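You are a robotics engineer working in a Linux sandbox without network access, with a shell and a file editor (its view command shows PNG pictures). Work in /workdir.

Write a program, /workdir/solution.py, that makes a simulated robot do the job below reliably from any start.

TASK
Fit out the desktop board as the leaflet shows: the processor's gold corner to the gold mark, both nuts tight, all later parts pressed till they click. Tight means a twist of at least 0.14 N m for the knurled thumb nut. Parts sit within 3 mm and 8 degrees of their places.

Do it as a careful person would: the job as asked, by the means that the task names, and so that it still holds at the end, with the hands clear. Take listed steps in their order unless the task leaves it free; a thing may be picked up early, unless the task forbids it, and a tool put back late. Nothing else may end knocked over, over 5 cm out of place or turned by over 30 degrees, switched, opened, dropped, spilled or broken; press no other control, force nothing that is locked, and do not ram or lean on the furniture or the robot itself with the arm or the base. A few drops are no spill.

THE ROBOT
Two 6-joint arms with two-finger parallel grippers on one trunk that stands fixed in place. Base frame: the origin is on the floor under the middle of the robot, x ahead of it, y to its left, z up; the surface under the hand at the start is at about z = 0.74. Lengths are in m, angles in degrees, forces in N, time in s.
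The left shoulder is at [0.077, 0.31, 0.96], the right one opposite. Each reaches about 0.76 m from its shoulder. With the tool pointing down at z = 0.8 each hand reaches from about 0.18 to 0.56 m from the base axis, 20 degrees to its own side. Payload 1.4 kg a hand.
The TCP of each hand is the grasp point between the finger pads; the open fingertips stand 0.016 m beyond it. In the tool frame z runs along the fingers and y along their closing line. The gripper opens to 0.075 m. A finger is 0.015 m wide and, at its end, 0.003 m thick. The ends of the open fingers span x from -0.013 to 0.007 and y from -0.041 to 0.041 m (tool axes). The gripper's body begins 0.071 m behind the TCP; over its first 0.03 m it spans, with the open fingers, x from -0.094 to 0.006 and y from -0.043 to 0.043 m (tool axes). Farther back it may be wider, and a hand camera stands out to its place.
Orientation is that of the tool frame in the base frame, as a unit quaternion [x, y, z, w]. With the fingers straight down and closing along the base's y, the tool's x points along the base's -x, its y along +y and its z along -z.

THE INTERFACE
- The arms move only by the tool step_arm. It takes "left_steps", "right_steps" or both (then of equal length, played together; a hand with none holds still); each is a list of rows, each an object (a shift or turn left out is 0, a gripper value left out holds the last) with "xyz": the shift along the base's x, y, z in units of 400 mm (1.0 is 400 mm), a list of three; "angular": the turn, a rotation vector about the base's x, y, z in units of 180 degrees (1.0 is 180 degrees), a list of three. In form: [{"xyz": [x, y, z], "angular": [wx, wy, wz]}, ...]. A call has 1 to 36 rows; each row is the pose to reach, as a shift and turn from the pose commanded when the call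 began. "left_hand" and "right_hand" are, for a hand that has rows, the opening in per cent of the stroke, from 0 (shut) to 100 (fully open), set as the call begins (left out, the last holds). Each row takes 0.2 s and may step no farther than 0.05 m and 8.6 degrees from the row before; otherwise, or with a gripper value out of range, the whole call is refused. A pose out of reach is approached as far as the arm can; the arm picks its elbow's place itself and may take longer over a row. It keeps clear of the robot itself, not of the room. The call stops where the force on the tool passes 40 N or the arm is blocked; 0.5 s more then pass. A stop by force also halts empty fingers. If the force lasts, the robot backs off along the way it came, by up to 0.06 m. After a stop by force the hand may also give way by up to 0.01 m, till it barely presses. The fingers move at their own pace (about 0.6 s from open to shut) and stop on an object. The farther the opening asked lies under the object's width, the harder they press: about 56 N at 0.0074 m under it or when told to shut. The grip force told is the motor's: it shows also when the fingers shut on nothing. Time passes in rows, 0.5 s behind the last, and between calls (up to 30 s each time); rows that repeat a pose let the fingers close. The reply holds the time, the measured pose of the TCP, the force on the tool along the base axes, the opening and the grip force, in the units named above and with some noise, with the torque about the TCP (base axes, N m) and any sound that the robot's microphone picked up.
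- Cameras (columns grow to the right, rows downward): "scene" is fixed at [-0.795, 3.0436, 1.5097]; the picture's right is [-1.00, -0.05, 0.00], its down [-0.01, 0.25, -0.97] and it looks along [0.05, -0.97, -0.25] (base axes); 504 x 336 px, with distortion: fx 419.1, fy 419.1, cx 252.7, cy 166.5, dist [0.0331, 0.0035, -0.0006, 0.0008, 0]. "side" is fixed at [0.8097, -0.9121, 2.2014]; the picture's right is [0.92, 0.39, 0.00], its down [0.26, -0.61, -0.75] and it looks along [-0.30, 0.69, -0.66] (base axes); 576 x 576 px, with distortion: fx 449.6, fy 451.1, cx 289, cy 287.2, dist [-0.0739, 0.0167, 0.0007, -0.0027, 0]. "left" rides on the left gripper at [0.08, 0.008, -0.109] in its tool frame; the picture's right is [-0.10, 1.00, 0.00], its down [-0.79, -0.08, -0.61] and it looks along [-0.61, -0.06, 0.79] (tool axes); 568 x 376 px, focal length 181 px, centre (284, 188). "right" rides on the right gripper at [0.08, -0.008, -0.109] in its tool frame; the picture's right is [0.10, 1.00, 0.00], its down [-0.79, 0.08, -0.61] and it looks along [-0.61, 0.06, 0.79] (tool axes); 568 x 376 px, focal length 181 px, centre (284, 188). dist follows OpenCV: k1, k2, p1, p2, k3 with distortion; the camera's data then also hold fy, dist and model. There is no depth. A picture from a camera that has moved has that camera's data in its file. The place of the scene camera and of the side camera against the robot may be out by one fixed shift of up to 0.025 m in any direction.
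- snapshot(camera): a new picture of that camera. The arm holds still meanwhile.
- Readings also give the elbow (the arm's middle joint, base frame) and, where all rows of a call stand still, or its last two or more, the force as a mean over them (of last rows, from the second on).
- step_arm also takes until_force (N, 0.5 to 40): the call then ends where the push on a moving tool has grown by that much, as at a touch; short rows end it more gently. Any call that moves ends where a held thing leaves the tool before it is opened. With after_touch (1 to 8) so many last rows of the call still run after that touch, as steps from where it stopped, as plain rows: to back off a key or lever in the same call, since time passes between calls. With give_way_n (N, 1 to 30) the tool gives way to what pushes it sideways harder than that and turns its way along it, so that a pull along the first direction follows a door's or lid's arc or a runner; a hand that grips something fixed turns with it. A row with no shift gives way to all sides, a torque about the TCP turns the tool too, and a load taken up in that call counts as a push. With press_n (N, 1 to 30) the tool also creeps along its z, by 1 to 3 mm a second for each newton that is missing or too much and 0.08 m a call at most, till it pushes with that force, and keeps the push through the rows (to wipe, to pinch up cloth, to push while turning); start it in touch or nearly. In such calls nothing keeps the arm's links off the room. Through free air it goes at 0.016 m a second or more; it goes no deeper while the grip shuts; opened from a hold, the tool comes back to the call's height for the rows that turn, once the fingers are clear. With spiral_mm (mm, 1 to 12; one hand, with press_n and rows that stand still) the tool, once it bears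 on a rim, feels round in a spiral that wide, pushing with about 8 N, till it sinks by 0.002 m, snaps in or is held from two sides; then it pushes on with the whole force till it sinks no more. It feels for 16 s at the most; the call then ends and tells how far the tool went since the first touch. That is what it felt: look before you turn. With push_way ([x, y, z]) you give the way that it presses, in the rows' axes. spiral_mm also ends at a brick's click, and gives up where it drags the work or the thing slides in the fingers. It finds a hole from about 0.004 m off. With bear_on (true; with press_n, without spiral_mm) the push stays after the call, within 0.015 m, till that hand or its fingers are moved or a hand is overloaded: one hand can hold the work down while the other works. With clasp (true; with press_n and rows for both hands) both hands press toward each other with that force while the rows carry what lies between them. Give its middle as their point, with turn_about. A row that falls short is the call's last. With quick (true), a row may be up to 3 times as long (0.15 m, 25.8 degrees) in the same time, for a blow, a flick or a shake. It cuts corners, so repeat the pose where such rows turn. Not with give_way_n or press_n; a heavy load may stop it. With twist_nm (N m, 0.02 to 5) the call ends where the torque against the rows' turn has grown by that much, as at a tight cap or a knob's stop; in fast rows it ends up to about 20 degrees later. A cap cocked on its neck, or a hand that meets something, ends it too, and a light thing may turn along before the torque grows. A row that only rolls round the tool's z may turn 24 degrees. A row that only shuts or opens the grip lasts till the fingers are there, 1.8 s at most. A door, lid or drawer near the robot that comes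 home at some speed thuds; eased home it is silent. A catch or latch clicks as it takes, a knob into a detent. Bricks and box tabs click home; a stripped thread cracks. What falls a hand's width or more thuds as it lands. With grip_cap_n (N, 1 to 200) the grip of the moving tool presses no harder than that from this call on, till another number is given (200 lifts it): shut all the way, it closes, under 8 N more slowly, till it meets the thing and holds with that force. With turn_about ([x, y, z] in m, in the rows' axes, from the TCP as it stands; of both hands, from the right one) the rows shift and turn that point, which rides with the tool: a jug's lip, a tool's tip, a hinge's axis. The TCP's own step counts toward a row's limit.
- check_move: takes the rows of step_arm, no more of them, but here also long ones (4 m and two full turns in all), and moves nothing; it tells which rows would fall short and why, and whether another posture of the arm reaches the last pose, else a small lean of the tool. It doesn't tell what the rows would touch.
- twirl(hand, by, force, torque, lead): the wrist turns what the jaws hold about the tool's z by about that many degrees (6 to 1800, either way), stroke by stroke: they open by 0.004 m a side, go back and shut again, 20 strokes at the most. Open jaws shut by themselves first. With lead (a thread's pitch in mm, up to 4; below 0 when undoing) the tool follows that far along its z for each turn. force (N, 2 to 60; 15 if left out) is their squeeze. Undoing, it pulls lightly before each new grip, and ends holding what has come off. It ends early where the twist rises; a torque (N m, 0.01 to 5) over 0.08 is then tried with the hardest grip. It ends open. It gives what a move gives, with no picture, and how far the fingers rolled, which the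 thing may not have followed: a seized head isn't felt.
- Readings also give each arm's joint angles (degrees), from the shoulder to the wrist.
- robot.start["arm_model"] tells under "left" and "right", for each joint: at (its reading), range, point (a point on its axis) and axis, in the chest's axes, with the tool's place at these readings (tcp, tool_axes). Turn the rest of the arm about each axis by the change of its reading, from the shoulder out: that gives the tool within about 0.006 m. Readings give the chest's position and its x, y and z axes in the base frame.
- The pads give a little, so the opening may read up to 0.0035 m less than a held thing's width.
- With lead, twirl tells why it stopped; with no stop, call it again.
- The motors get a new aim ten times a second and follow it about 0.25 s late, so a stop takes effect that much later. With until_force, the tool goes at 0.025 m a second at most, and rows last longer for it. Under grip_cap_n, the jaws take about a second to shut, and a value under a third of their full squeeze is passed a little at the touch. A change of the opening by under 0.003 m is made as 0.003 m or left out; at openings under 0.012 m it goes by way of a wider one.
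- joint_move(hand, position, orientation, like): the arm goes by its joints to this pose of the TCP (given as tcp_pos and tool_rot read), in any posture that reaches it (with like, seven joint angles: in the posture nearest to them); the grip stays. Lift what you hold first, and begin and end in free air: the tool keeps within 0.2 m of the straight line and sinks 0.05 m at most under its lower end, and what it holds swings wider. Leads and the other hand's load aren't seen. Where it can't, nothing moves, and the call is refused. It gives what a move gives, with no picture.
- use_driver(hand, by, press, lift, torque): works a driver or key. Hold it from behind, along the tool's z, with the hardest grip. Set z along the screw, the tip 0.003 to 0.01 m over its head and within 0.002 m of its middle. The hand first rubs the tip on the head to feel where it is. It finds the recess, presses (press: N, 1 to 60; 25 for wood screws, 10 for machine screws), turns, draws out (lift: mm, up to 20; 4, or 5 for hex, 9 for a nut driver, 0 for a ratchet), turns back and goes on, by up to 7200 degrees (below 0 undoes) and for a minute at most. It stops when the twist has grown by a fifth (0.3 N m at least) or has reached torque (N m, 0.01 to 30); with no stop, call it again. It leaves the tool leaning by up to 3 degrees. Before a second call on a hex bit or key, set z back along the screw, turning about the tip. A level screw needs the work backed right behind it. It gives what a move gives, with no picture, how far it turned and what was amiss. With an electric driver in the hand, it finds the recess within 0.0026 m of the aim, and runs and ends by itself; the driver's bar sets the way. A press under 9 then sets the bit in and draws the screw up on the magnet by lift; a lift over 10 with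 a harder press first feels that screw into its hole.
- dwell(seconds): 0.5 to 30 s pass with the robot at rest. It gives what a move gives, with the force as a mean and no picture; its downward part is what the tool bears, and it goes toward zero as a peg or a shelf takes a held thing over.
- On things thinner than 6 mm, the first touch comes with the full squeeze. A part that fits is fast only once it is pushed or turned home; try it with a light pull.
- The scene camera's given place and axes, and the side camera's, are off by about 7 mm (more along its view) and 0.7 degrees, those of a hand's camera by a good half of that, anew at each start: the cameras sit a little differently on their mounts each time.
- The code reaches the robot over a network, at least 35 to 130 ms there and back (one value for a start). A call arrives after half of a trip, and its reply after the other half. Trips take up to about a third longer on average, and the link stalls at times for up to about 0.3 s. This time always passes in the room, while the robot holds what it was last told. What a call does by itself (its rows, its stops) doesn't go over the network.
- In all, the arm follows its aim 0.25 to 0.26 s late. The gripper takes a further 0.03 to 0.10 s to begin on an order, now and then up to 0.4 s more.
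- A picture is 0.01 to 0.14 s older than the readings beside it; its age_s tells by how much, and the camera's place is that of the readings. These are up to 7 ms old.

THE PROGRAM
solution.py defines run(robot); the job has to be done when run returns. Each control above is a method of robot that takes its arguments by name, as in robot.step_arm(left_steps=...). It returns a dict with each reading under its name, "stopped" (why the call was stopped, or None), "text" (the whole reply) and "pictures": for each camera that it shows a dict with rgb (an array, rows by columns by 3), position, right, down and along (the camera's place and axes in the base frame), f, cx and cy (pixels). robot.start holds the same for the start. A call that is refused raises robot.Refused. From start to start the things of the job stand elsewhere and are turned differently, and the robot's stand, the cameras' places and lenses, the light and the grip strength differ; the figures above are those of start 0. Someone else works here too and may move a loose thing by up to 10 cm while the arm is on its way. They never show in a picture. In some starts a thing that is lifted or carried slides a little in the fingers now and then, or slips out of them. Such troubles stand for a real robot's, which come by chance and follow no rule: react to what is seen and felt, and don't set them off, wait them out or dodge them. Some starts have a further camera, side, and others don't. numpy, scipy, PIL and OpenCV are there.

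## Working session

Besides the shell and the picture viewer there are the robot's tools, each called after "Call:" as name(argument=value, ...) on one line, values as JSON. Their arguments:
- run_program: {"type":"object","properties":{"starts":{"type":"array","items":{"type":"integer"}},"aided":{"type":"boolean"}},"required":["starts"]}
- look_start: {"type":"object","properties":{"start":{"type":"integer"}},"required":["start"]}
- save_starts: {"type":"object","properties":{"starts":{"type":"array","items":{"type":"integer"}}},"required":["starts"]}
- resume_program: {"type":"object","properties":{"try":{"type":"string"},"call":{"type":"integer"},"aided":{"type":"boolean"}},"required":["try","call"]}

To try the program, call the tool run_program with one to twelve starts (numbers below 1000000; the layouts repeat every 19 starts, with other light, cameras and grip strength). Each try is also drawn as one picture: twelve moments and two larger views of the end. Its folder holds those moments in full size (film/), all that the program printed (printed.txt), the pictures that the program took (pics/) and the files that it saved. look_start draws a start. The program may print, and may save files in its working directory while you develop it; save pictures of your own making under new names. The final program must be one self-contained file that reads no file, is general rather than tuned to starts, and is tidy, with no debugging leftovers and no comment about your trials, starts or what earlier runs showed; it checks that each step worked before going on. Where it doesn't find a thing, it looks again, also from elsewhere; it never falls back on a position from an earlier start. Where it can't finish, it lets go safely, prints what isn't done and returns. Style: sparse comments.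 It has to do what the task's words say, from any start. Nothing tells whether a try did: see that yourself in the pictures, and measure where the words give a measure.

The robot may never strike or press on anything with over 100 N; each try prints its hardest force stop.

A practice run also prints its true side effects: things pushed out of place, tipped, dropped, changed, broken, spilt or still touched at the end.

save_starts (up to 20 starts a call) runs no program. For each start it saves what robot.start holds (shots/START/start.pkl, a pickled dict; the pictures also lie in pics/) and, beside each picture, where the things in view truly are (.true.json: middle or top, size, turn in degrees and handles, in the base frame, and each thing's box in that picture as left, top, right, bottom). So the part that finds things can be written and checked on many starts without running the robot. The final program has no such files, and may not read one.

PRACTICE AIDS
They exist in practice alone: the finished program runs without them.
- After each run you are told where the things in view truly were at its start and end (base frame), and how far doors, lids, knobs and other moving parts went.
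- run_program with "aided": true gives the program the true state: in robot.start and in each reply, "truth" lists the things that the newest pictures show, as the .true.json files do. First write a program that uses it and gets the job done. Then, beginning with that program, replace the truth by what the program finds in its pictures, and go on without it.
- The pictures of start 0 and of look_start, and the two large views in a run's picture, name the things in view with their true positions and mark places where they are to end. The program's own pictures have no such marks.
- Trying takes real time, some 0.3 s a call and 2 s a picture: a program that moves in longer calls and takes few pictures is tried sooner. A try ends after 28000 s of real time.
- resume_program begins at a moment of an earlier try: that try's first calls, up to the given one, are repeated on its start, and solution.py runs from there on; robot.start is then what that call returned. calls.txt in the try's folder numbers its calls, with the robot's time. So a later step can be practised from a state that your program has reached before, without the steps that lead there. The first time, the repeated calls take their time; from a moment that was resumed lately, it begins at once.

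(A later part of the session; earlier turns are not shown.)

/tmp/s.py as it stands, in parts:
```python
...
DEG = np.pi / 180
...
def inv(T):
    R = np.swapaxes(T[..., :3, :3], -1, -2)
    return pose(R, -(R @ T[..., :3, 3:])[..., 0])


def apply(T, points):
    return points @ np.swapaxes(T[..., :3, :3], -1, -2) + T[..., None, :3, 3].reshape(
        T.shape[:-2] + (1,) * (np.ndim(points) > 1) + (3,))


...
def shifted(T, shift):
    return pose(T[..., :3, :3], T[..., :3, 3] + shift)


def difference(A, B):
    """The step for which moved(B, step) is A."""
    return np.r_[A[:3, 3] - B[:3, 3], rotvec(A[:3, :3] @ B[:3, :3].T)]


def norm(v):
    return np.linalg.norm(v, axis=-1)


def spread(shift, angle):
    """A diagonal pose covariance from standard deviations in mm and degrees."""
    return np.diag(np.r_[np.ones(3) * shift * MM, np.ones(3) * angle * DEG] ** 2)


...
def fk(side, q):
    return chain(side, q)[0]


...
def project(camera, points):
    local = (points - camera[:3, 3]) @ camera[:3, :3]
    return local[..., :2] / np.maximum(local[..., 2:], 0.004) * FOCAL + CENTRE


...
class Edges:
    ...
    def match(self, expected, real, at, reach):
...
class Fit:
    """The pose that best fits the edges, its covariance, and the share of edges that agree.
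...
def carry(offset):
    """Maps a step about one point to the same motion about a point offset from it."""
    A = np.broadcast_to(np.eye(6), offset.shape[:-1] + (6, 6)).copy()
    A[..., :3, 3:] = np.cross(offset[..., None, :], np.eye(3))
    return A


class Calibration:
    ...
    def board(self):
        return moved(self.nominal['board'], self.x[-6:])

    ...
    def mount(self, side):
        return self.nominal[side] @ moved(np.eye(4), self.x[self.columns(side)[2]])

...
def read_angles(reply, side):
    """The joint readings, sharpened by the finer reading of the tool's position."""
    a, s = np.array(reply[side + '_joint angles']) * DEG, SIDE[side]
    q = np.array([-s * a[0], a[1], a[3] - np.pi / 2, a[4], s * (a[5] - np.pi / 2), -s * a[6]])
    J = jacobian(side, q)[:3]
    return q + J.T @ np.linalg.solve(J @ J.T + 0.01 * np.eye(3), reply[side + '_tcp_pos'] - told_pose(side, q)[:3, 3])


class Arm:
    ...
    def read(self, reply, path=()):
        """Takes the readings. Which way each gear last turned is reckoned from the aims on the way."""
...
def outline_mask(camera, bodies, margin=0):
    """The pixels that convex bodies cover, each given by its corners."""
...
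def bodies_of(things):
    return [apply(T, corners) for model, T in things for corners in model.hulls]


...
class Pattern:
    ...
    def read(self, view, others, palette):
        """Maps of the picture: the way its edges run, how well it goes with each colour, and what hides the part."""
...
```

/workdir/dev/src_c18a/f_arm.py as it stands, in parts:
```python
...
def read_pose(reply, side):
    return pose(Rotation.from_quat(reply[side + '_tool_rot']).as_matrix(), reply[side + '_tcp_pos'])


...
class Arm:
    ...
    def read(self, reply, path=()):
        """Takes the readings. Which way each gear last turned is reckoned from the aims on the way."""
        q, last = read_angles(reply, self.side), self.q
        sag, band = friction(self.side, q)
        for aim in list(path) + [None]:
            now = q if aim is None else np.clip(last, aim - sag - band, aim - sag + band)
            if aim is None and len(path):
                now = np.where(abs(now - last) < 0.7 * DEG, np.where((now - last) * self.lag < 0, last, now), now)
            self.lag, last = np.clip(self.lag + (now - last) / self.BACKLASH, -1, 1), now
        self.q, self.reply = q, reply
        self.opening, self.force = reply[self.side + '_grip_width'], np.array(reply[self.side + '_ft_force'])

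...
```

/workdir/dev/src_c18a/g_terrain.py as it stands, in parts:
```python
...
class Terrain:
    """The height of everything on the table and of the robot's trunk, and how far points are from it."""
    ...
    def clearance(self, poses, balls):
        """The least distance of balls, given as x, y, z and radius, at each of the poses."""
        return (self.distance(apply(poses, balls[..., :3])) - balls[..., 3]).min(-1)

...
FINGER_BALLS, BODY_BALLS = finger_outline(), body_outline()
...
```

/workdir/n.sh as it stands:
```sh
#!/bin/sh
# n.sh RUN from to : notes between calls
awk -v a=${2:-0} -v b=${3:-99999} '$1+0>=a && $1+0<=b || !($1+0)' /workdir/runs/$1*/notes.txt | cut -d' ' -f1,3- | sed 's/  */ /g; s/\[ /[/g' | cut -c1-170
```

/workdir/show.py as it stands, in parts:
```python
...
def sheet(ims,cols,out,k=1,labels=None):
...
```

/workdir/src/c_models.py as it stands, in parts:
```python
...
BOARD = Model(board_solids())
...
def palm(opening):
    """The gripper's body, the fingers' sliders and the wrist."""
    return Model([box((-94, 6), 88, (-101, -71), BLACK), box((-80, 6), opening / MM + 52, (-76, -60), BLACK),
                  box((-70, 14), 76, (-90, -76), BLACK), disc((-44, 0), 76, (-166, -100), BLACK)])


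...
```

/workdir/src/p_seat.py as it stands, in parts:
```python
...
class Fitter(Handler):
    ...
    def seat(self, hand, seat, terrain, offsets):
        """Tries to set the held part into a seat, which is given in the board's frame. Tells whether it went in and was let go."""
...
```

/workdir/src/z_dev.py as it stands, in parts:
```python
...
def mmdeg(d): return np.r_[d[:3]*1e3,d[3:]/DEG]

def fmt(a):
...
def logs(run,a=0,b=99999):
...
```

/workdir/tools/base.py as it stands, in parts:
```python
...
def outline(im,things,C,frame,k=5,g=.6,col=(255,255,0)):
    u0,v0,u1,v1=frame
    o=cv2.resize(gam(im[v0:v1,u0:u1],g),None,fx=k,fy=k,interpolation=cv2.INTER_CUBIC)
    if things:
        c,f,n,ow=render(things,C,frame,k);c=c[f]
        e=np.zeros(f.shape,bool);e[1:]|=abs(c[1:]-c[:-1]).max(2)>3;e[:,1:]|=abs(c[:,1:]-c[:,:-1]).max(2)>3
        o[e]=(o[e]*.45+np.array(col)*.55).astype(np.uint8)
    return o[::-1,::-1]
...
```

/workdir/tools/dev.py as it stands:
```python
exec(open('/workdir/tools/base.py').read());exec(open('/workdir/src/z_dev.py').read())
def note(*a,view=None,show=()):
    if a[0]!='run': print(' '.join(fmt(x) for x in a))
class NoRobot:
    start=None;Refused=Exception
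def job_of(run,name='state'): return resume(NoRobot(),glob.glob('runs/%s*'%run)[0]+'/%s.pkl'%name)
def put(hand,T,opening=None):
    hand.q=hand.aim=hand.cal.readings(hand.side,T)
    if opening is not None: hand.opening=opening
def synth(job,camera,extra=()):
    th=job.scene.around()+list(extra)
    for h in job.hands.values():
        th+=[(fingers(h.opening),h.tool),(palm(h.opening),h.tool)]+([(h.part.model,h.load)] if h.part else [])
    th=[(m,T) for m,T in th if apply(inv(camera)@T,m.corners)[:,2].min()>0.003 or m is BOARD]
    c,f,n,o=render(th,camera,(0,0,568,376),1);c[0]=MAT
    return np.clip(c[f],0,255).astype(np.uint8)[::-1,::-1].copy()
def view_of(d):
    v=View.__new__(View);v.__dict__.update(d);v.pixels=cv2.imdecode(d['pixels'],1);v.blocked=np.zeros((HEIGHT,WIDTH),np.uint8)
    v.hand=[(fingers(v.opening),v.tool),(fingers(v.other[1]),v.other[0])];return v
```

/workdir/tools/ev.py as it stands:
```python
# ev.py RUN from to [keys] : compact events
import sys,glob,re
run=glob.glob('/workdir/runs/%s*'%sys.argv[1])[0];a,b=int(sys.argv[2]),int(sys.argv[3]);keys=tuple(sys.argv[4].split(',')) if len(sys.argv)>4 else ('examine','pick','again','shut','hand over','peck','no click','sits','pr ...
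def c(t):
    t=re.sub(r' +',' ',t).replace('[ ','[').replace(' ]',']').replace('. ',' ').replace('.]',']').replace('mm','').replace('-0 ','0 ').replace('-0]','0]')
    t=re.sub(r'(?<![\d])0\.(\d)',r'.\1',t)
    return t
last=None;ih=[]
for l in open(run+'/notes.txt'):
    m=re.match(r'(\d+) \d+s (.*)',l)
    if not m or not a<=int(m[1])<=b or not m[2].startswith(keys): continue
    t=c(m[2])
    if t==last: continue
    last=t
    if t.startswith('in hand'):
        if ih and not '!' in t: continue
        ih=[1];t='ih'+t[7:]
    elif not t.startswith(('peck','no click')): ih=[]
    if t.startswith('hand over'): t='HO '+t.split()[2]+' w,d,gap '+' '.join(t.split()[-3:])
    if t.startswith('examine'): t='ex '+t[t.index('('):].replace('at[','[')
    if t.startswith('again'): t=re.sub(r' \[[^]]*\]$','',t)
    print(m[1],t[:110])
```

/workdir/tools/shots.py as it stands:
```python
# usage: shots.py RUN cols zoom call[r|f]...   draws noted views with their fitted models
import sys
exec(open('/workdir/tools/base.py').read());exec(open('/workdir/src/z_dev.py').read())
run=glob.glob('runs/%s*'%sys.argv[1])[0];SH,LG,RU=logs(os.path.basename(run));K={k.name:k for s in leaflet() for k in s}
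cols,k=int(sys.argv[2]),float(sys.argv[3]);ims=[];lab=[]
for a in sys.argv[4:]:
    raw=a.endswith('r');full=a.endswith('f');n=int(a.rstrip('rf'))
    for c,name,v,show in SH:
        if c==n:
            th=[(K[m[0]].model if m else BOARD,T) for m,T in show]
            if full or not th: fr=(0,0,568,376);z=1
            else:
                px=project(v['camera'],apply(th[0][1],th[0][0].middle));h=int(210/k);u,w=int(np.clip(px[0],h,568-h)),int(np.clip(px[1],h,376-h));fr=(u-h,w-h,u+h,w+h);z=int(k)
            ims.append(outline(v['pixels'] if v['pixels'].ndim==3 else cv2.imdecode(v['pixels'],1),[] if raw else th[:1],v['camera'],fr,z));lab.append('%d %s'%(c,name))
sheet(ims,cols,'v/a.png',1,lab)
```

View /workdir/v/a.png

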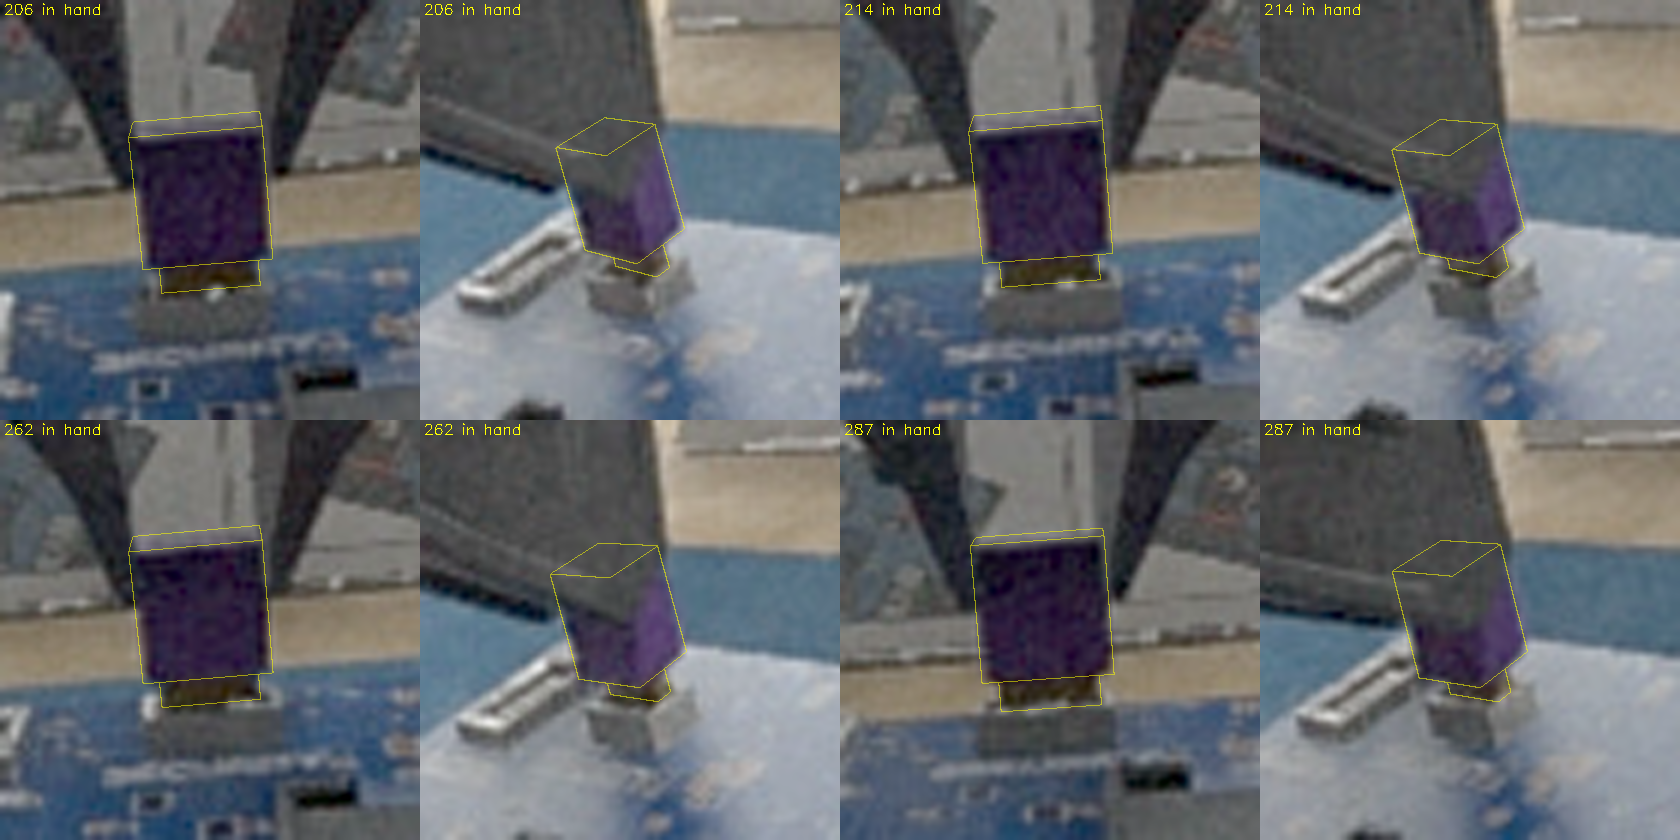

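```bash
cd /workdir; sed -n 1,57p src/c_models.py; cat > t113.py <<'EOF'
exec(open('/workdir/tools/dev.py').read())
run=sys.argv[1];calls=[int(x) for x in sys.argv[3:]];job=job_of(run,'after_survey');ims=[];K={k.name:k for k in job.kinds};k=int(sys.argv[2])
for c,name,d,show in logs(run)[0]:
    if c in calls:
        v=view_of(d);v.blocked=outline_mask(v.camera,bodies_of([(palm(v.opening),v.tool)]),3);m,T=K[show[0][0][0]].model,show[0][1]
        f=Fit(BOARD,job.scene.board,4*v.doubt+spread(4,.4),[v],v.hand+[(m,T)],(4,3,2,1,1))
        print(c,v.side,'%.2f %d'%(f.share,f.count),fmt(apply(inv(f.T),T[:3,3])*1e3),np.sqrt(np.diag(carry(T[:3,3]-f.T[:3,3])@f.covariance@carry(T[:3,3]-f.T[:3,3]).T))[:3]*1e3)
        px=project(v.camera,T[:3,3]);h=int(210/k);u,w=int(np.clip(px[0],h,568-h)),int(np.clip(px[1],h,376-h))
        ims.append(outline(v.pixels,[(BOARD,f.T),(m,T)],v.camera,(u-h,w-h,u+h,w+h),k))
sheet(ims,4,'v/a.png',1,None)
EOF
python3 t113.py 042_start76 5 206 214 262 287
```

```text
# ---------------------------------------------------------------- the board and its parts

WHITE, BLACK, SLIT = (185, 185, 178), (52, 52, 54), (40, 40, 40)
SILVER, STEEL, GREY = (165, 168, 170), (130, 132, 136), (92, 94, 100)
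GOLD, RED, GREEN = (190, 150, 60), (175, 58, 55), (65, 130, 88)
BLUE, MAT, PINK, WOOD = (48, 76, 130), (65, 104, 131), (190, 152, 162), (190, 162, 115)
GROUNDS = np.float32([MAT, PINK, WOOD])
TABLE_Z, BOARD_Z = 0.74, 0.754
SOCKET = (-48, -15)
STUDS = ((-48, 43), (-48, -73))


def rim(at, inner, wall, height, colour, gap=0):
    x, y = np.divide(inner, 2)
    solids = [box(2 * (x + wall), (s * y, s * (y + wall)), height, colour, at) for s in (1, -1)]
    runs = [(gap / 2, y), (-y, -gap / 2)] if gap else [(-y, y)]
    return solids + [box((s * x, s * (x + wall)), run, height, colour, at) for s in (1, -1) for run in runs]


def tray(at, inner, wall, floor, height, colour, gap=0):
    return rim(at, inner, wall, (0, height), colour, gap) + [box(*inner, (0, floor), colour, at)]


def slot(at, outer, height, colour, wall=2.3):
    return [box(*outer, (0, height), colour, at),
            box(*np.subtract(outer, 2 * wall), (0, height + 0.03), np.multiply(colour, 0.3), at, False)]


def board_solids():
    solids = [box(244, 244, (-1.6, 0), BLUE), box(255, 255, (-14, -8.7), BLACK), box(23, 299, (-14, -10.5), BLACK)]
    solids += [disc((0, y), 9, (-11, -7.2), WHITE) for y in (-139.7, 139.7)]
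    solids += [disc((x, y), 6, (0, 1.5), SILVER, hard=False) for x in (-116, 116) for y in (-116, 116)]
    solids += tray(SOCKET, (40.5, 40.5), 3, 3, 5.7, WHITE, 20) + tray((62, 38), (36.6, 36.6), 1.9, 1.5, 4, BLACK, 20)
    solids += tray((14, -20), (22.6, 80.7), 1.9, 2, 9, BLACK, 34) + [box(22, (22.3, 27.5), (0, 5.5), WHITE, (14, 0))]
    solids += tray((104, 102), (12.8, 12.8), 2, 1, 4.3, WHITE)
    for y in (18, -48):
        solids += tray((-109, y), (14.6, 56.6), 1.8, 1, 3.5, BLACK, 26)
    for at, length in (((58, -14), 27.4), ((54, -70), 31.4), ((62, 98), 19.4), ((104, 66), 19.4), ((108, -50), 89.4)):
        solids += slot(at, (7.4, length), 6.2, WHITE, 1.8)
    solids += slot((18, 50), (8.1, 24.3), 8.5, BLACK, 2)
    for y, colour in ((106, WHITE), (96, BLACK), (86, WHITE), (76, BLACK)):
        solids += slot((-42, y), (138.2, 7.5), 6, colour, 2.4)
        solids += [box(5, 7.5, (0, 10.6), colour, (-42 + x, y)) for x in (-71.6, 71.6)]
    for at in STUDS:
        solids += [disc(at, 9, (0, 13.8), STEEL), disc(at, 5, (13.8, 31.5), SILVER)]
    for x, length, height in ((-16, 24, 27.6), (-46, 22, 15.6), (-72, 18, 29.6), (-96, 18, 25.6)):
        solids.append(box(length, 22, (0, height), SILVER, (x, -111)))
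    for k in range(10):
        at = (-93.5, 38 - 13 * k)
        solids += [disc(at, 6.1, (0, 6.8), SILVER, sides=8), disc(at, 4.2, (0, 6.85), (160, 70, 75), 2, False, 8)]
    return solids + [prism([(-85, 28.5), (-85, 16), (-72.5, 16)], 2, (0, 0.05), GOLD, False)]


BOARD = Model(board_solids())


206 left 0.61 265 [104.56  64.21   6.23] [0.16 0.15 0.18]
206 right 0.79 343 [104.37  64.11   6.26] [0.15 0.15 0.16]
214 left 0.55 237 [104.64  65.76   6.31] [0.17 0.14 0.17]
214 right 0.79 341 [104.19  65.93   6.42] [0.14 0.17 0.15]
262 left 0.43 186 [107.67  63.53   3.91] [0.21 0.21 0.24]
262 right 0.79 344 [104.52  65.91   6.42] [0.13 0.16 0.15]
287 left 0.58 253 [104.22  65.26   5.72] [0.21 0.17 0.14]
287 right 0.28 120 [108.41  67.15  -6.1 ] [0.25 0.23 0.27]
```

View /workdir/v/a.png

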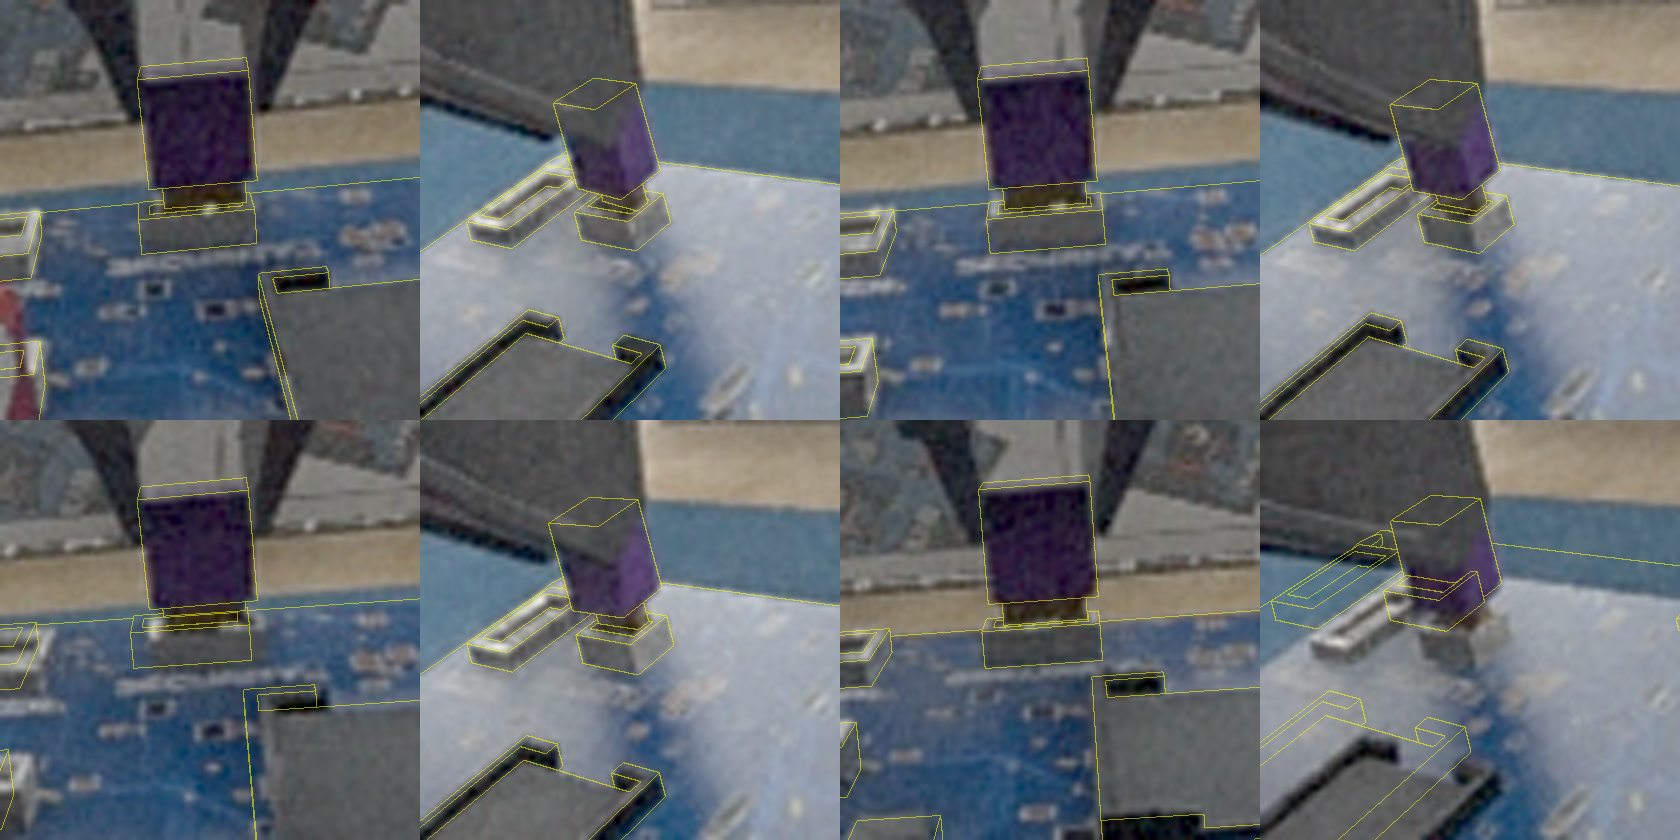

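```bash
cd /workdir; sed -n 183,190p src/c_models.py; sed -n 1,96p src/g_terrain.py | grep -v '^\s*$'; cat > t114.py <<'EOF'
exec(open('/workdir/tools/dev.py').read())
for run,a,b in [('042_start76',200,294),('042_start77',180,300),('042_start78',150,290),('042_start81',130,250),('042_start82',130,245),('042_start79',145,175),('042_start80',140,170),('042_start83',100,180)]:
    job=job_of(run,'after_memory_stick1');K={k.name:k for k in job.kinds};ter=Terrain([(BOARD,job.scene.board)]+[(p.model,p.T) for p in job.scene.parts if p.state=='seated']);last=0;out=[]
    for c,name,d,show in logs(run,a,b)[0]:
        if a<=c<=b and name=='in hand' and c!=last and show[0][0]==['security module']:
            last=c;T=show[0][1];seat=job.scene.board@K['security module'].seats[0]
            if norm(T[:3,3]-seat[:3,3])>.014: continue
            tool=shifted(d['tool'],seat[:3,3]+.005*Z-T[:3,3]);cl=np.array([ter.clearance(tool[None],b[None])[0] for b in BODY_BALLS])
            out.append('%d h%.0f cl%.0f%s'%(c,(tool@job.cal.mount(d['side']))[2,3]*1e3-754,cl.min()*1e3,(BODY_BALLS[cl.argmin(),:3]*1e3).round().astype(int)))
    print(run[-2:],' | '.join(out[::max(1,len(out)//5)]))
EOF
python3 t114.py
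```

```text
def palm(opening):
    """The gripper's body, the fingers' sliders and the wrist."""
    return Model([box((-94, 6), 88, (-101, -71), BLACK), box((-80, 6), opening / MM + 52, (-76, -60), BLACK),
                  box((-70, 14), 76, (-90, -76), BLACK), disc((-44, 0), 76, (-166, -100), BLACK)])


CAMERA_CASE = Model([box((66, 108), 46, (-140, -100), BLACK), box((0, 80), 24, (-170, -125), BLACK)])

# ---------------------------------------------------------------- room for the hands
class Terrain:
    """The height of everything on the table and of the robot's trunk, and how far points are from it."""
    CORNER, PITCH, SHAPE = np.array([0.08, -0.8]), 0.0015, (620, 1040)
    RADII = np.array([0, 1.5, 3, 4.5, 7.5, 12, 18, 24, 33, 45]) * MM
    def __init__(self, things, level=TABLE_Z):
        height = np.full(self.SHAPE, level, np.float32)
        bodies = [apply(T, s.corners) for model, T in things for s in model.solids if s.hard] + [s.corners for s in TRUNK]
        for corners in sorted(bodies, key=lambda c: c[:, 2].max()):
            if corners[:, 2].max() > level:
                outline = cv2.convexHull(np.round((corners[:, 1::-1] - self.CORNER[::-1]) / self.PITCH * 16).astype(np.int32))
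                cv2.fillConvexPoly(height, outline, float(corners[:, 2].max()), shift=4)
        levels = [height]
        for step in np.round(np.diff(self.RADII) / self.PITCH).astype(int):
            levels.append(cv2.dilate(levels[-1], cv2.getStructuringElement(cv2.MORPH_ELLIPSE, (2 * step + 1,) * 2)))
        self.levels = np.stack(levels, -1)
        self.reach = np.r_[0, (self.RADII[1:] + self.RADII[:-1]) / 2].astype(np.float32)
    def height(self, points, level=0):
        cells = np.clip(np.round((points[..., :2] - self.CORNER) / self.PITCH).astype(int), 0, np.subtract(self.SHAPE, 1))
        return self.levels[cells[..., 0], cells[..., 1], level]
    def distance(self, points):
        """Negative within things."""
        if points.size > 300000:
            return np.concatenate([self.distance(half) for half in np.array_split(points, 2)])
        above = points[..., 2:].astype(np.float32) - self.height(points, slice(None))
        beside = np.hypot(self.reach, np.maximum(above, 0)).min(-1)
        return np.where(above[..., 0] < 0, above[..., 0], np.minimum(beside, self.RADII[-1]))
    def clearance(self, poses, balls):
        """The least distance of balls, given as x, y, z and radius, at each of the poses."""
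        return (self.distance(apply(poses, balls[..., :3])) - balls[..., 3]).min(-1)
    def headroom(self, poses, balls):
        """As clearance, but allowing for things that lie on the table unknown."""
        points = apply(poses, balls[..., :3])
        return (np.minimum(self.distance(points), points[..., 2] - TABLE_Z - 0.025) - balls[..., 3]).min(-1)
def finger_outline():
    """Points on both shut fingers from the tips upward, then more on their edges."""
    z, back, inner, outer = np.array(FINGER)[::-1].T
    points = []
    for k, level in enumerate((15.5, 11, 7, 2, -4, -12, -21, -31, -42, -54, -8, -16.5, -26, -36.5, -48)):
        rear = np.interp(level, z, back)
        for x in np.linspace(rear, 5.5, 3 + int(-rear / 22) if k < 10 else 2):
            for y in (np.interp(level, z, inner), np.interp(level, z, outer))[7 < level < 15:]:
                points += [(x, s * y, level, level < 0) for s in (1, -1)]
    return np.array(points) * MM
def body_outline():
    """The gripper's body, the camera with its bracket, and the wrist."""
    points = [(x, y, -71, 0) for x in np.linspace(-94, 6, 6) for y in np.linspace(-43, 43, 5)]
    points += [(x, y, -101, 0) for x in (-94, -44, 6) for y in (-44, 0, 44)]
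    points += [(87, 0, -118, 19), (62, 0, -133, 10), (35, 0, -149, 10), (8, 0, -160, 14)]
    points += [(-44 + 24 * np.cos(a), 24 * np.sin(a), z, 16) for a in np.arange(6) * np.pi / 3 for z in (-125, -165, -200)]
    return np.array(points) * MM
LINK_RADIUS = 0.05
FINGER_BALLS, BODY_BALLS = finger_outline(), body_outline()
SLIDER_BALLS = MM * np.array([(x, y, z, 0) for x in (-78, -50, -22, 6) for y in (-26, 26) for z in (-62, -76)])
def opened(balls, opening):
    return balls + np.sign(balls) * (0, 0.5, 0, 0) * np.asarray(opening)[..., None, None]
def hand_balls(opening):
    return np.vstack([opened(FINGER_BALLS, opening), opened(SLIDER_BALLS, opening), BODY_BALLS])
def hand_distance(points, opening, slack=0):
    """How far points in the tool frame are from the fingers, which may open by slack, and from the rest of the hand."""
    x, y, z = np.moveaxis(points, -1, 0) / np.float32(MM)
    y = abs(y)
    gap = y - opening / MM / 2
    outer = np.maximum(5.3 - 0.18 * z, 2.5 - 0.41 * z) + slack / MM / 2
    finger = np.max([x - 5.5, 0.66 * z - 0.75 * x - 14.9, z - 15, -76 - z, -gap, gap - outer], 0)
    body = np.max([x - 14, -94 - x, np.minimum(y - 44, gap - 26 - slack / MM / 2), z + 60, -230 - z], 0)
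    camera = np.max([x - 106, -x, y - 20, z + 99, -175 - z], 0)
    return finger * MM, np.minimum(body, camera) * MM
def link_balls(side, q):
    """Balls of LINK_RADIUS along the upper arm and the forearm."""
    origins = chain(side, q)[1]
    return np.stack([origins[..., j, :] * (1 - t) + origins[..., j + 1, :] * t
                     for j in (1, 2) for t in (0.25, 0.5, 0.75, 1)] + [origins[..., 4, :]], -2)
76 206 h69 cl22[  87    0 -118] | 219 h70 cl24[  87    0 -118] | 240 h68 cl22[  87    0 -118] | 251 h69 cl23[  87    0 -118] | 279 h63 cl16[  87    0 -118]
77 181 h22 cl12[  87    0 -118] | 202 h40 cl26[  87    0 -118] | 239 h23 cl14[  87    0 -118] | 259 h40 cl26[  87    0 -118] | 279 h39 cl26[  87    0 -118]
78 152 h76 cl25[  87    0 -118] | 158 h81 cl26[  87    0 -118] | 168 h84 cl26[  87    0 -118] | 176 h55 cl1[  87    0 -118] | 275 h71 cl21[  87    0 -118] | 281 h71 cl21[  87    0 -118]
81 159 h69 cl17[  87    0 -118] | 167 h59 cl9[  87    0 -118] | 184 h66 cl21[  87    0 -118] | 234 h63 cl12[  87    0 -118] | 238 h62 cl11[  87    0 -118] | 241 h63 cl12[  87    0 -118] | 246 h67 cl15[  87    0 -118]
82 138 h64 cl15[  87    0 -118] | 152 h63 cl15[  87    0 -118] | 166 h63 cl15[  87    0 -118] | 180 h63 cl14[  87    0 -118] | 191 h55 cl2[  87    0 -118] | 240 h65 cl16[  87    0 -118]
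79 162 h67 cl17[  87    0 -118] | 167 h63 cl14[  87    0 -118]
80 154 h73 cl24[  87    0 -118] | 157 h74 cl24[  87    0 -118] | 162 h75 cl26[  87    0 -118]
83 153 h74 cl24[  87    0 -118] | 156 h70 cl20[  87    0 -118] | 159 h73 cl24[  87    0 -118] | 162 h85 cl26[  87    0 -118] | 167 h88 cl26[  87    0 -118]
```

```bash
cd /workdir; python3 tools/shots.py 042_start76 2 1 214f 287f; ./n.sh 042_start76 204 236 | grep -v 'board\|in hand' | cut -c1-150
```

```text
204 line up [-0.5 0.5]mm -0.1mm
206 line up [0.5 -1.7]mm -0.0mm
207 line up [0.9 -0. ]mm 5.6mm
209 line up [-0.3 0.3]mm 5.9mm
214 peck 0.5mm [0.3 0.2 5.2 0.1 -0.3 -0.6] 16.0mm E?
217 line up [-0.3 0.4]mm 2.8mm
219 line up [-0.1 0.6]mm 1.4mm
224 peck -1.4mm [0.1 0.1 4.4 -0.2 -0.1 0.6] 15.5mm E?
227 push 16 [-0.2 -1.2 21.1] 0
230 push 22 [-2.3 0.1 25.2] 0
233 push 28 [-3.8 0.9 26.6] 0
236 no click None [-0.3 -0.4 4.3 1. -1.8 -0.2] 14.9mm E?
```

View /workdir/v/a.png

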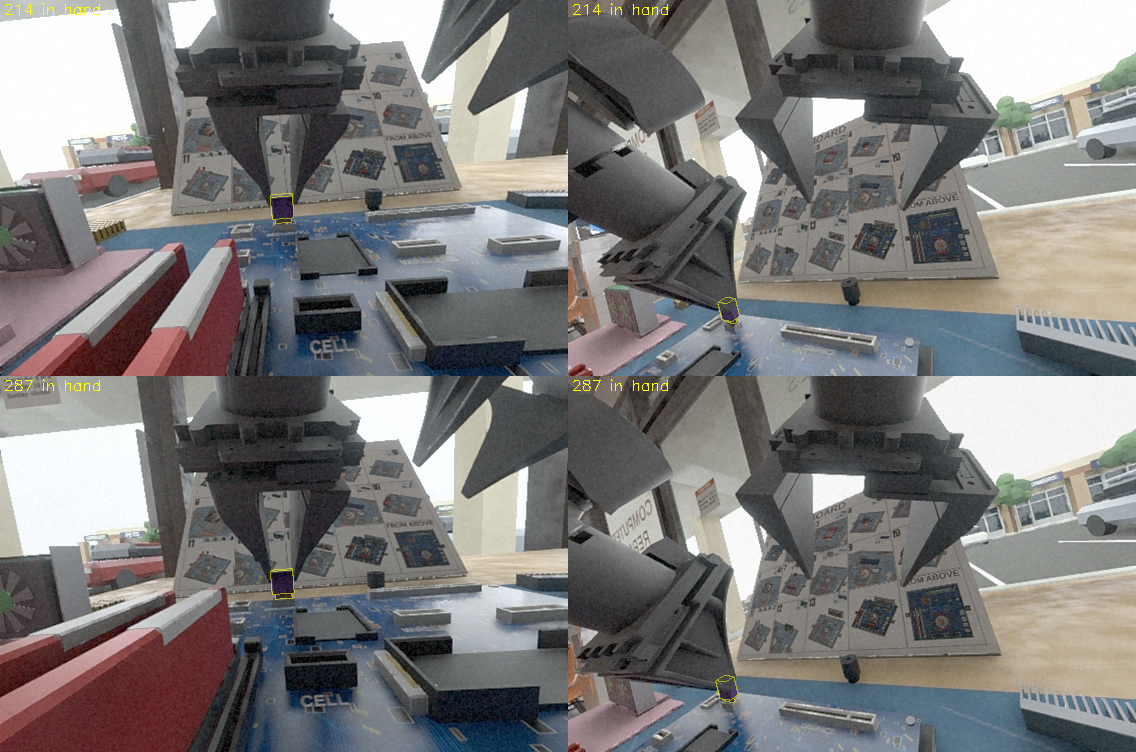

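```bash
cd /workdir; cat > t115.py <<'EOF'
import glob,re,sys
for f in sorted(glob.glob('/workdir/runs/%s*/notes.txt'%sys.argv[1])):
    cur=None;out=[];lu=''
    for l in open(f):
        m=re.match(r'(\d+) \d+s (.*)',l)
        if not m: continue
        t=m[2]
        if t.startswith('====='): cur=t[6:10]
        if cur not in sys.argv[2].split(','): continue
        num=lambda t:re.findall(r'-?\d+\.?\d*',t)
        if t.startswith('line up'): lu=','.join(num(t)[:2])
        if t.startswith('peck'): n=num(t);out.append('%s(%s)>%s,%s h%s f%s r%s'%(m[1],lu,n[1],n[2],n[3],n[0],'/'.join('%.0f'%float(x) for x in n[4:7])))
        if t.startswith('push'): out.append('p%s%s'%(t.split()[1],'*'*(t.split()[-1]!='0')))
        if t.startswith('no click'): n=num(t);out.append('n %s,%s h%s'%tuple(n[:3]))
        if t.startswith('!!') and 'stopped' in t: out.append('#')
        if t.startswith('!!') and ('snap' in t or 'click' in t): out.append('SNAP(%s)'%lu)
    print(f[-12:-10],' '.join(out))
EOF
python3 t115.py 042 secu
```

```text
76 # 214(-0.3,0.3)>0.3,0.2 h5.2 f0.5 r0/-0/-1 224(-0.1,0.6)>0.1,0.1 h4.4 f-1.4 r-0/-0/1 p16 p22 p28 n -0.3,-0.4 h4.3 251(0.5,-0.1)>4.,-0.8 h5.8 f1.1 r-0/-1/0 262(-0.6,-0.3)>0.6,0.2 h5.1 f0.4 r-0/-1/0 p16 p22 # p28 n 13.4,-6.6 h-0.5 287(0.3,-0.2)>0.,-0.8 h4.6 f-1.1 r0/0/0
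77 186(-0.5,0.5)>2.9,4.3 h7.8 f1.6 r-1/-6/3 202(0.1,0.3)>0.4,-1.4 h1.1 f1.0 r-0/0/-1 p16 p22 p28 n 1.4,-2.2 h0.4 227(0.3,0.1)>1.2,-1. h4. f2.0 r-0/-1/0 p16 p22 p28 n 1.3,-2.5 h3.9 252(-0.6,0.6)>7.6,0.2 h2.2 f1.5 r-1/-2/0 273(0.,0.4)>7.1,-1. h2.4 f1.1 r-1/-2/0 284(0.5,0.4)>6.,0.3 h1.6 f1.0 r-1/-1/0
78 163(-0.1,-0.1)>3.,-0.3 h0.2 f0.1 r-0/-1/-0 176(0.7,0.)>0.2,-0.2 h3.2 f1.3 r-0/0/-0 p16 p22 p28 n 1.8,-0.6 h1. p16 p22 # p28 # # p16 p22 # p28 # # #
79 SNAP(0.7,0.3)
80 162(-0.7,-0.2)>0.9,-0.1 h2.2 f0.4 r1/-2/1 SNAP(-0.7,-0.2) p16*
81 159(-5.4,2.9)>-7.2,8.3 h-1.5 f-5.5 r2/2/-0 # # 184(-7.8,3.6)>-9.7,7.1 h-0.3 f4.1 r1/0/-0 246(0.1,0.6)>-0.8,0.2 h4.6 f-0.7 r1/1/1 # SNAP(0.1,0.6) p16*
82 146(0.5,-0.5)>1.4,-0.4 h5.6 f3.4 r-0/-1/0 161(0.2,0.6)>1.1,0.9 h4.6 f3.3 r0/-1/0 171(-0.,-0.7)>1.8,-0.3 h5.3 f3.7 r0/-0/-0 191(-0.4,0.4)>-0.9,0.7 h4.2 f2.2 r-1/-0/1 p16 p22 # p28 n -0.7,0.4 h4.4 SNAP(-0.,-0.4)
83 167(-0.1,-1.2)>1.1,0.1 h0.6 f0.2 r1/0/-0 p16 SNAP(-0.1,-1.2) p22*
84 
85 180(0.9,2.7)>3.6,4.2 h0.6 f-1.2 r0/-2/0 198(-0.4,-1.)>-0.7,0.2 h1.6 f0.2 r-0/-1/0 SNAP(-0.4,-1.) p16*
```

```bash
cd /workdir; cat > t116.py <<'EOF'
exec(open('/workdir/tools/dev.py').read())
run,side,a,b=sys.argv[1],sys.argv[2],int(sys.argv[3]),int(sys.argv[4]);S,L,R=logs(run,a,b);T0=None
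N={}
for l in open(glob.glob('runs/%s*'%run)[0]+'/notes.txt'):
    c=int(l.split()[0]) if l[0].isdigit() else 0
    if a<=c<=b and l.split()[2] in('line','peck','no','board'): N.setdefault(c,[]).append(' '.join(l.split()[2:]).replace('[ ','[')[:58])
for n,name,kw,r in L:
    if a<=n<=b:
        if side+'_tcp_pos' in r:
            q=read_angles(r,side);T=fk(side,q);T0=T if T0 is None else T0
            print(n,(q/DEG).round(1),mmdeg(difference(T,T0)).round(1),np.round(r[side+'_ft_force']),*N.get(n,[])[-1:])
        elif n in N: print(n,'   ',' | '.join(x for x in N[n] if not x.startswith('board')),[x for x in N[n] if x.startswith('board')][:1])
EOF
python3 t116.py 042_start77 left 236 252; python3 t116.py 042_start78 left 154 163
```

```text
236 [-22.8  74.7 -42.5   2.8 -18.9   6.5] [0. 0. 0. 0. 0. 0.] [1. 1. 3.]
237 [-22.7  74.6 -42.3   2.7 -19.1   6.5] [-0.2  0.7 -0.2 -0.1  0.1 -0.1] [ 2. -1.  4.]
238      ['board 0.64 280 [-0.8 -2.5 1.1 -0.2 -0.8 -0.4] 1']
239     no click None [1.3 -2.5 3.9 -4.2 -0.5 -1.9] 10.8mm E? ['board 0.73 316 [0.9 0.7 0.3 0.1 -0.2 0.1] 1']
240 [-22.9  73.  -42.3   3.9 -18.9   6.5] [ 0.  -1.5 14.4 -0.1 -0.3 -0.1] [12. -5. -4.]
241 [-24.   74.3 -45.1   9.  -14.7   7.3] [-5.2  0.3  2.8  4.   1.6  1.8] [-2.  1.  3.] line up [-1.8 -1.6]mm 0.5mm
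242 [-23.9  74.  -44.9   8.8 -14.7   7.6] [-3.6  1.6  6.1  4.1  1.1  1.8] [-1.  1.  2.] line up [-0.8 0.1]mm 3.6mm
243      ['board 0.83 362 [-1.9 -1. 3.2 -0. 0.1 -0.5] 1']
244     line up [2.2 -0.4]mm 2.2mm ['board 0.75 325 [0.9 0.7 0.4 0.1 -0.2 0.1] 1']
245 [-24.1  74.4 -47.7  12.3 -13.8   6.8] [-4.4  1.4 10.   4.6  2.4  2.7] [1. 0. 2.] line up [-0. 0.1]mm 5.8mm
246      ['board 0.83 362 [-1.1 -1.9 2.9 -0.1 0. -0.2] 1']
247     line up [-0.6 0.6]mm 6.2mm ['board 0.72 311 [0.9 0.7 0.3 0. -0.2 0.1] 1']
248 [-24.   74.7 -47.8  12.4 -13.8   6.8] [-4.4  2.3  7.5  4.7  2.6  2.8] [-4.  2.  4.]
249 [-24.   74.8 -47.8  12.4 -13.8   6.8] [-4.6  3.4  5.9  4.8  2.8  2.8] [-11.   5.   6.]
250 [-23.9  75.8 -46.8   8.6 -13.3   6.9] [ 0.8  2.9 -2.   4.3  1.   3.2] [-7.  3. 11.]
251      ['board 0.81 354 [-2.7 0. 0.3 0.2 0.4 -0.3] 1']
252     peck 1.5mm [7.6 0.2 2.2 -0.7 -2.2 0.3] 10.3mm E? ['board 0.75 324 [0.9 0.5 0.1 0.1 -0.2 0.1] 1']
154      ['board 0.71 311 [-0.3 0.2 -0.6 -0.1 -0. 0. ] 1']
155     line up [1.3 -1.1]mm 1.6mm ['board 0.75 327 [0.3 0.7 -1.8 -0. -0.2 0.1] 1']
156 [-28.2  66.5 -42.7  32.6  16.1 -23.7] [0. 0. 0. 0. 0. 0.] [1. 0. 4.] line up [0.1 -0.3]mm 4.8mm
157      ['board 0.72 311 [-0.5 0.2 -0.5 -0. 0.1 -0.1] 1']
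158     line up [-0.1 -0.1]mm 4.9mm ['board 0.72 315 [0.3 1. -1.8 0. -0.2 0.1] 1']
159 [-28.2  67.  -42.7  32.5  16.1 -23.7] [-1.1  0.3 -5.1  0.2  0.4 -0. ] [-4.  2.  2.]
160 [-28.3  67.2 -42.7  32.4  16.  -23.7] [-1.5 -0.5 -6.5  0.2  0.5 -0.1] [ 1. -0.  3.]
161 [-28.2  67.9 -43.   32.2  15.8 -23.7] [ -0.7  -0.5 -11.3   0.1   0.6  -0.2] [-9.  5. 11.]
162      ['board 0.68 297 [-2.8 -0.9 -3.5 -0.1 0.5 -0.3] 1']
163     peck 0.1mm [3. -0.3 0.2 -0.1 -1.1 -0.2] 12.5mm E? ['board 0.74 320 [0.3 0.8 -1.9 -0.1 -0.2 0.1] 1']
```

```bash
cd /workdir; python3 t113.py 042_start78 6 158 163 176 187; python3 tools/ev.py 042_start78 140 260 'in hand,peck,no cl,sits,push,shove,!!,pressed' | head -40
```

```text
158 left 0.58 254 [105.47  64.78  11.  ] [0.14 0.12 0.16]
158 right 0.67 292 [105.25  64.82  10.94] [0.13 0.18 0.2 ]
163 left 0.58 250 [106.51  66.17   1.47] [0.15 0.14 0.17]
163 right 0.70 302 [106.92  65.59   1.27] [0.12 0.2  0.2 ]
176 left 0.52 224 [104.07  65.83   4.45] [0.17 0.17 0.19]
176 right 0.69 299 [104.05  65.56   4.26] [0.12 0.18 0.2 ]
145 ih .88/.93/.9 [-.1 -.4 .8 -.1 0 0]
163 peck .1 [3 -.3 .2 -.1 -1.1 -.2] 12.5 E?
168 ih .76/.91/.8! [1.4 .1 -.4 -1.8 12.5 -1.5]
176 peck 1.3 [.2 -.2 3.2 -.3 .2 -.4] 13.7 E?
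179 push 16 [-5.7 .6 23] 0
182 push 22 [-9.8 2.4 27] 0
185 push 28 [-3.8 -.2 29.9] 0
188 ih .48/.86/.7 [-.7 -.3 1.4 .1 -.2 -.4]
188 no click None [1.8 -.6 1 -.3 -2 1.2] 11.7 E?
189 !! left hand out of reach, approached as far as the arm can: row 1 (row 1: the arm can't take that pose from t
194 sits .75/.79/1.0 [0 -.1 1.3 -.7 1.6 .8] E?
204 push 16 [-1.3 1 22.2] 0
207 push 22 [-3.3 1.4 25.6] 0
209 !! stopped in row 8 (left hand): the arm was blocked (hand on something outside)
211 push 28 [-1.9 .8 6.7] 0
215 !! stopped in row 7 (left hand): the arm was blocked (hand on something outside)
217 shove 35 [-7 3.4 5.5]
221 !! stopped in row 7 (left hand): the arm was blocked (hand on something outside)
223 shove 42 [-7.2 3.1 4.8]
225 pressed left at[606 45 796] z[.52 -.24 -.82] y[.43 .9 0] False
226 sits .81/.77/.9 [-.6 .1 1.4 1.1 3 0] E?
234 push 16 [-1.2 .7 21.6] 0
237 push 22 [-4.1 2.1 24.3] 0
239 !! stopped in row 8 (left hand): the arm was blocked (hand on something outside)
241 push 28 [-1.1 1 3.6] 0
245 !! stopped in row 7 (left hand): the arm was blocked (hand on something outside)
247 shove 35 [-4.1 2.1 5.9]
251 !! stopped in row 7 (left hand): the arm was blocked (hand on something outside)
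253 shove 42 [-5.7 3.7 4.5]
255 !! stopped in row 4 (left hand): the force on the tool passed its limit at 40 N (the readings are from after t
257 pressed left at[606 42 796] z[.52 -.25 -.82] y[.43 .9 0] False
258 sits .76/.72/.9 [-.7 .4 1.4 1.4 3.7 .5] E?
```

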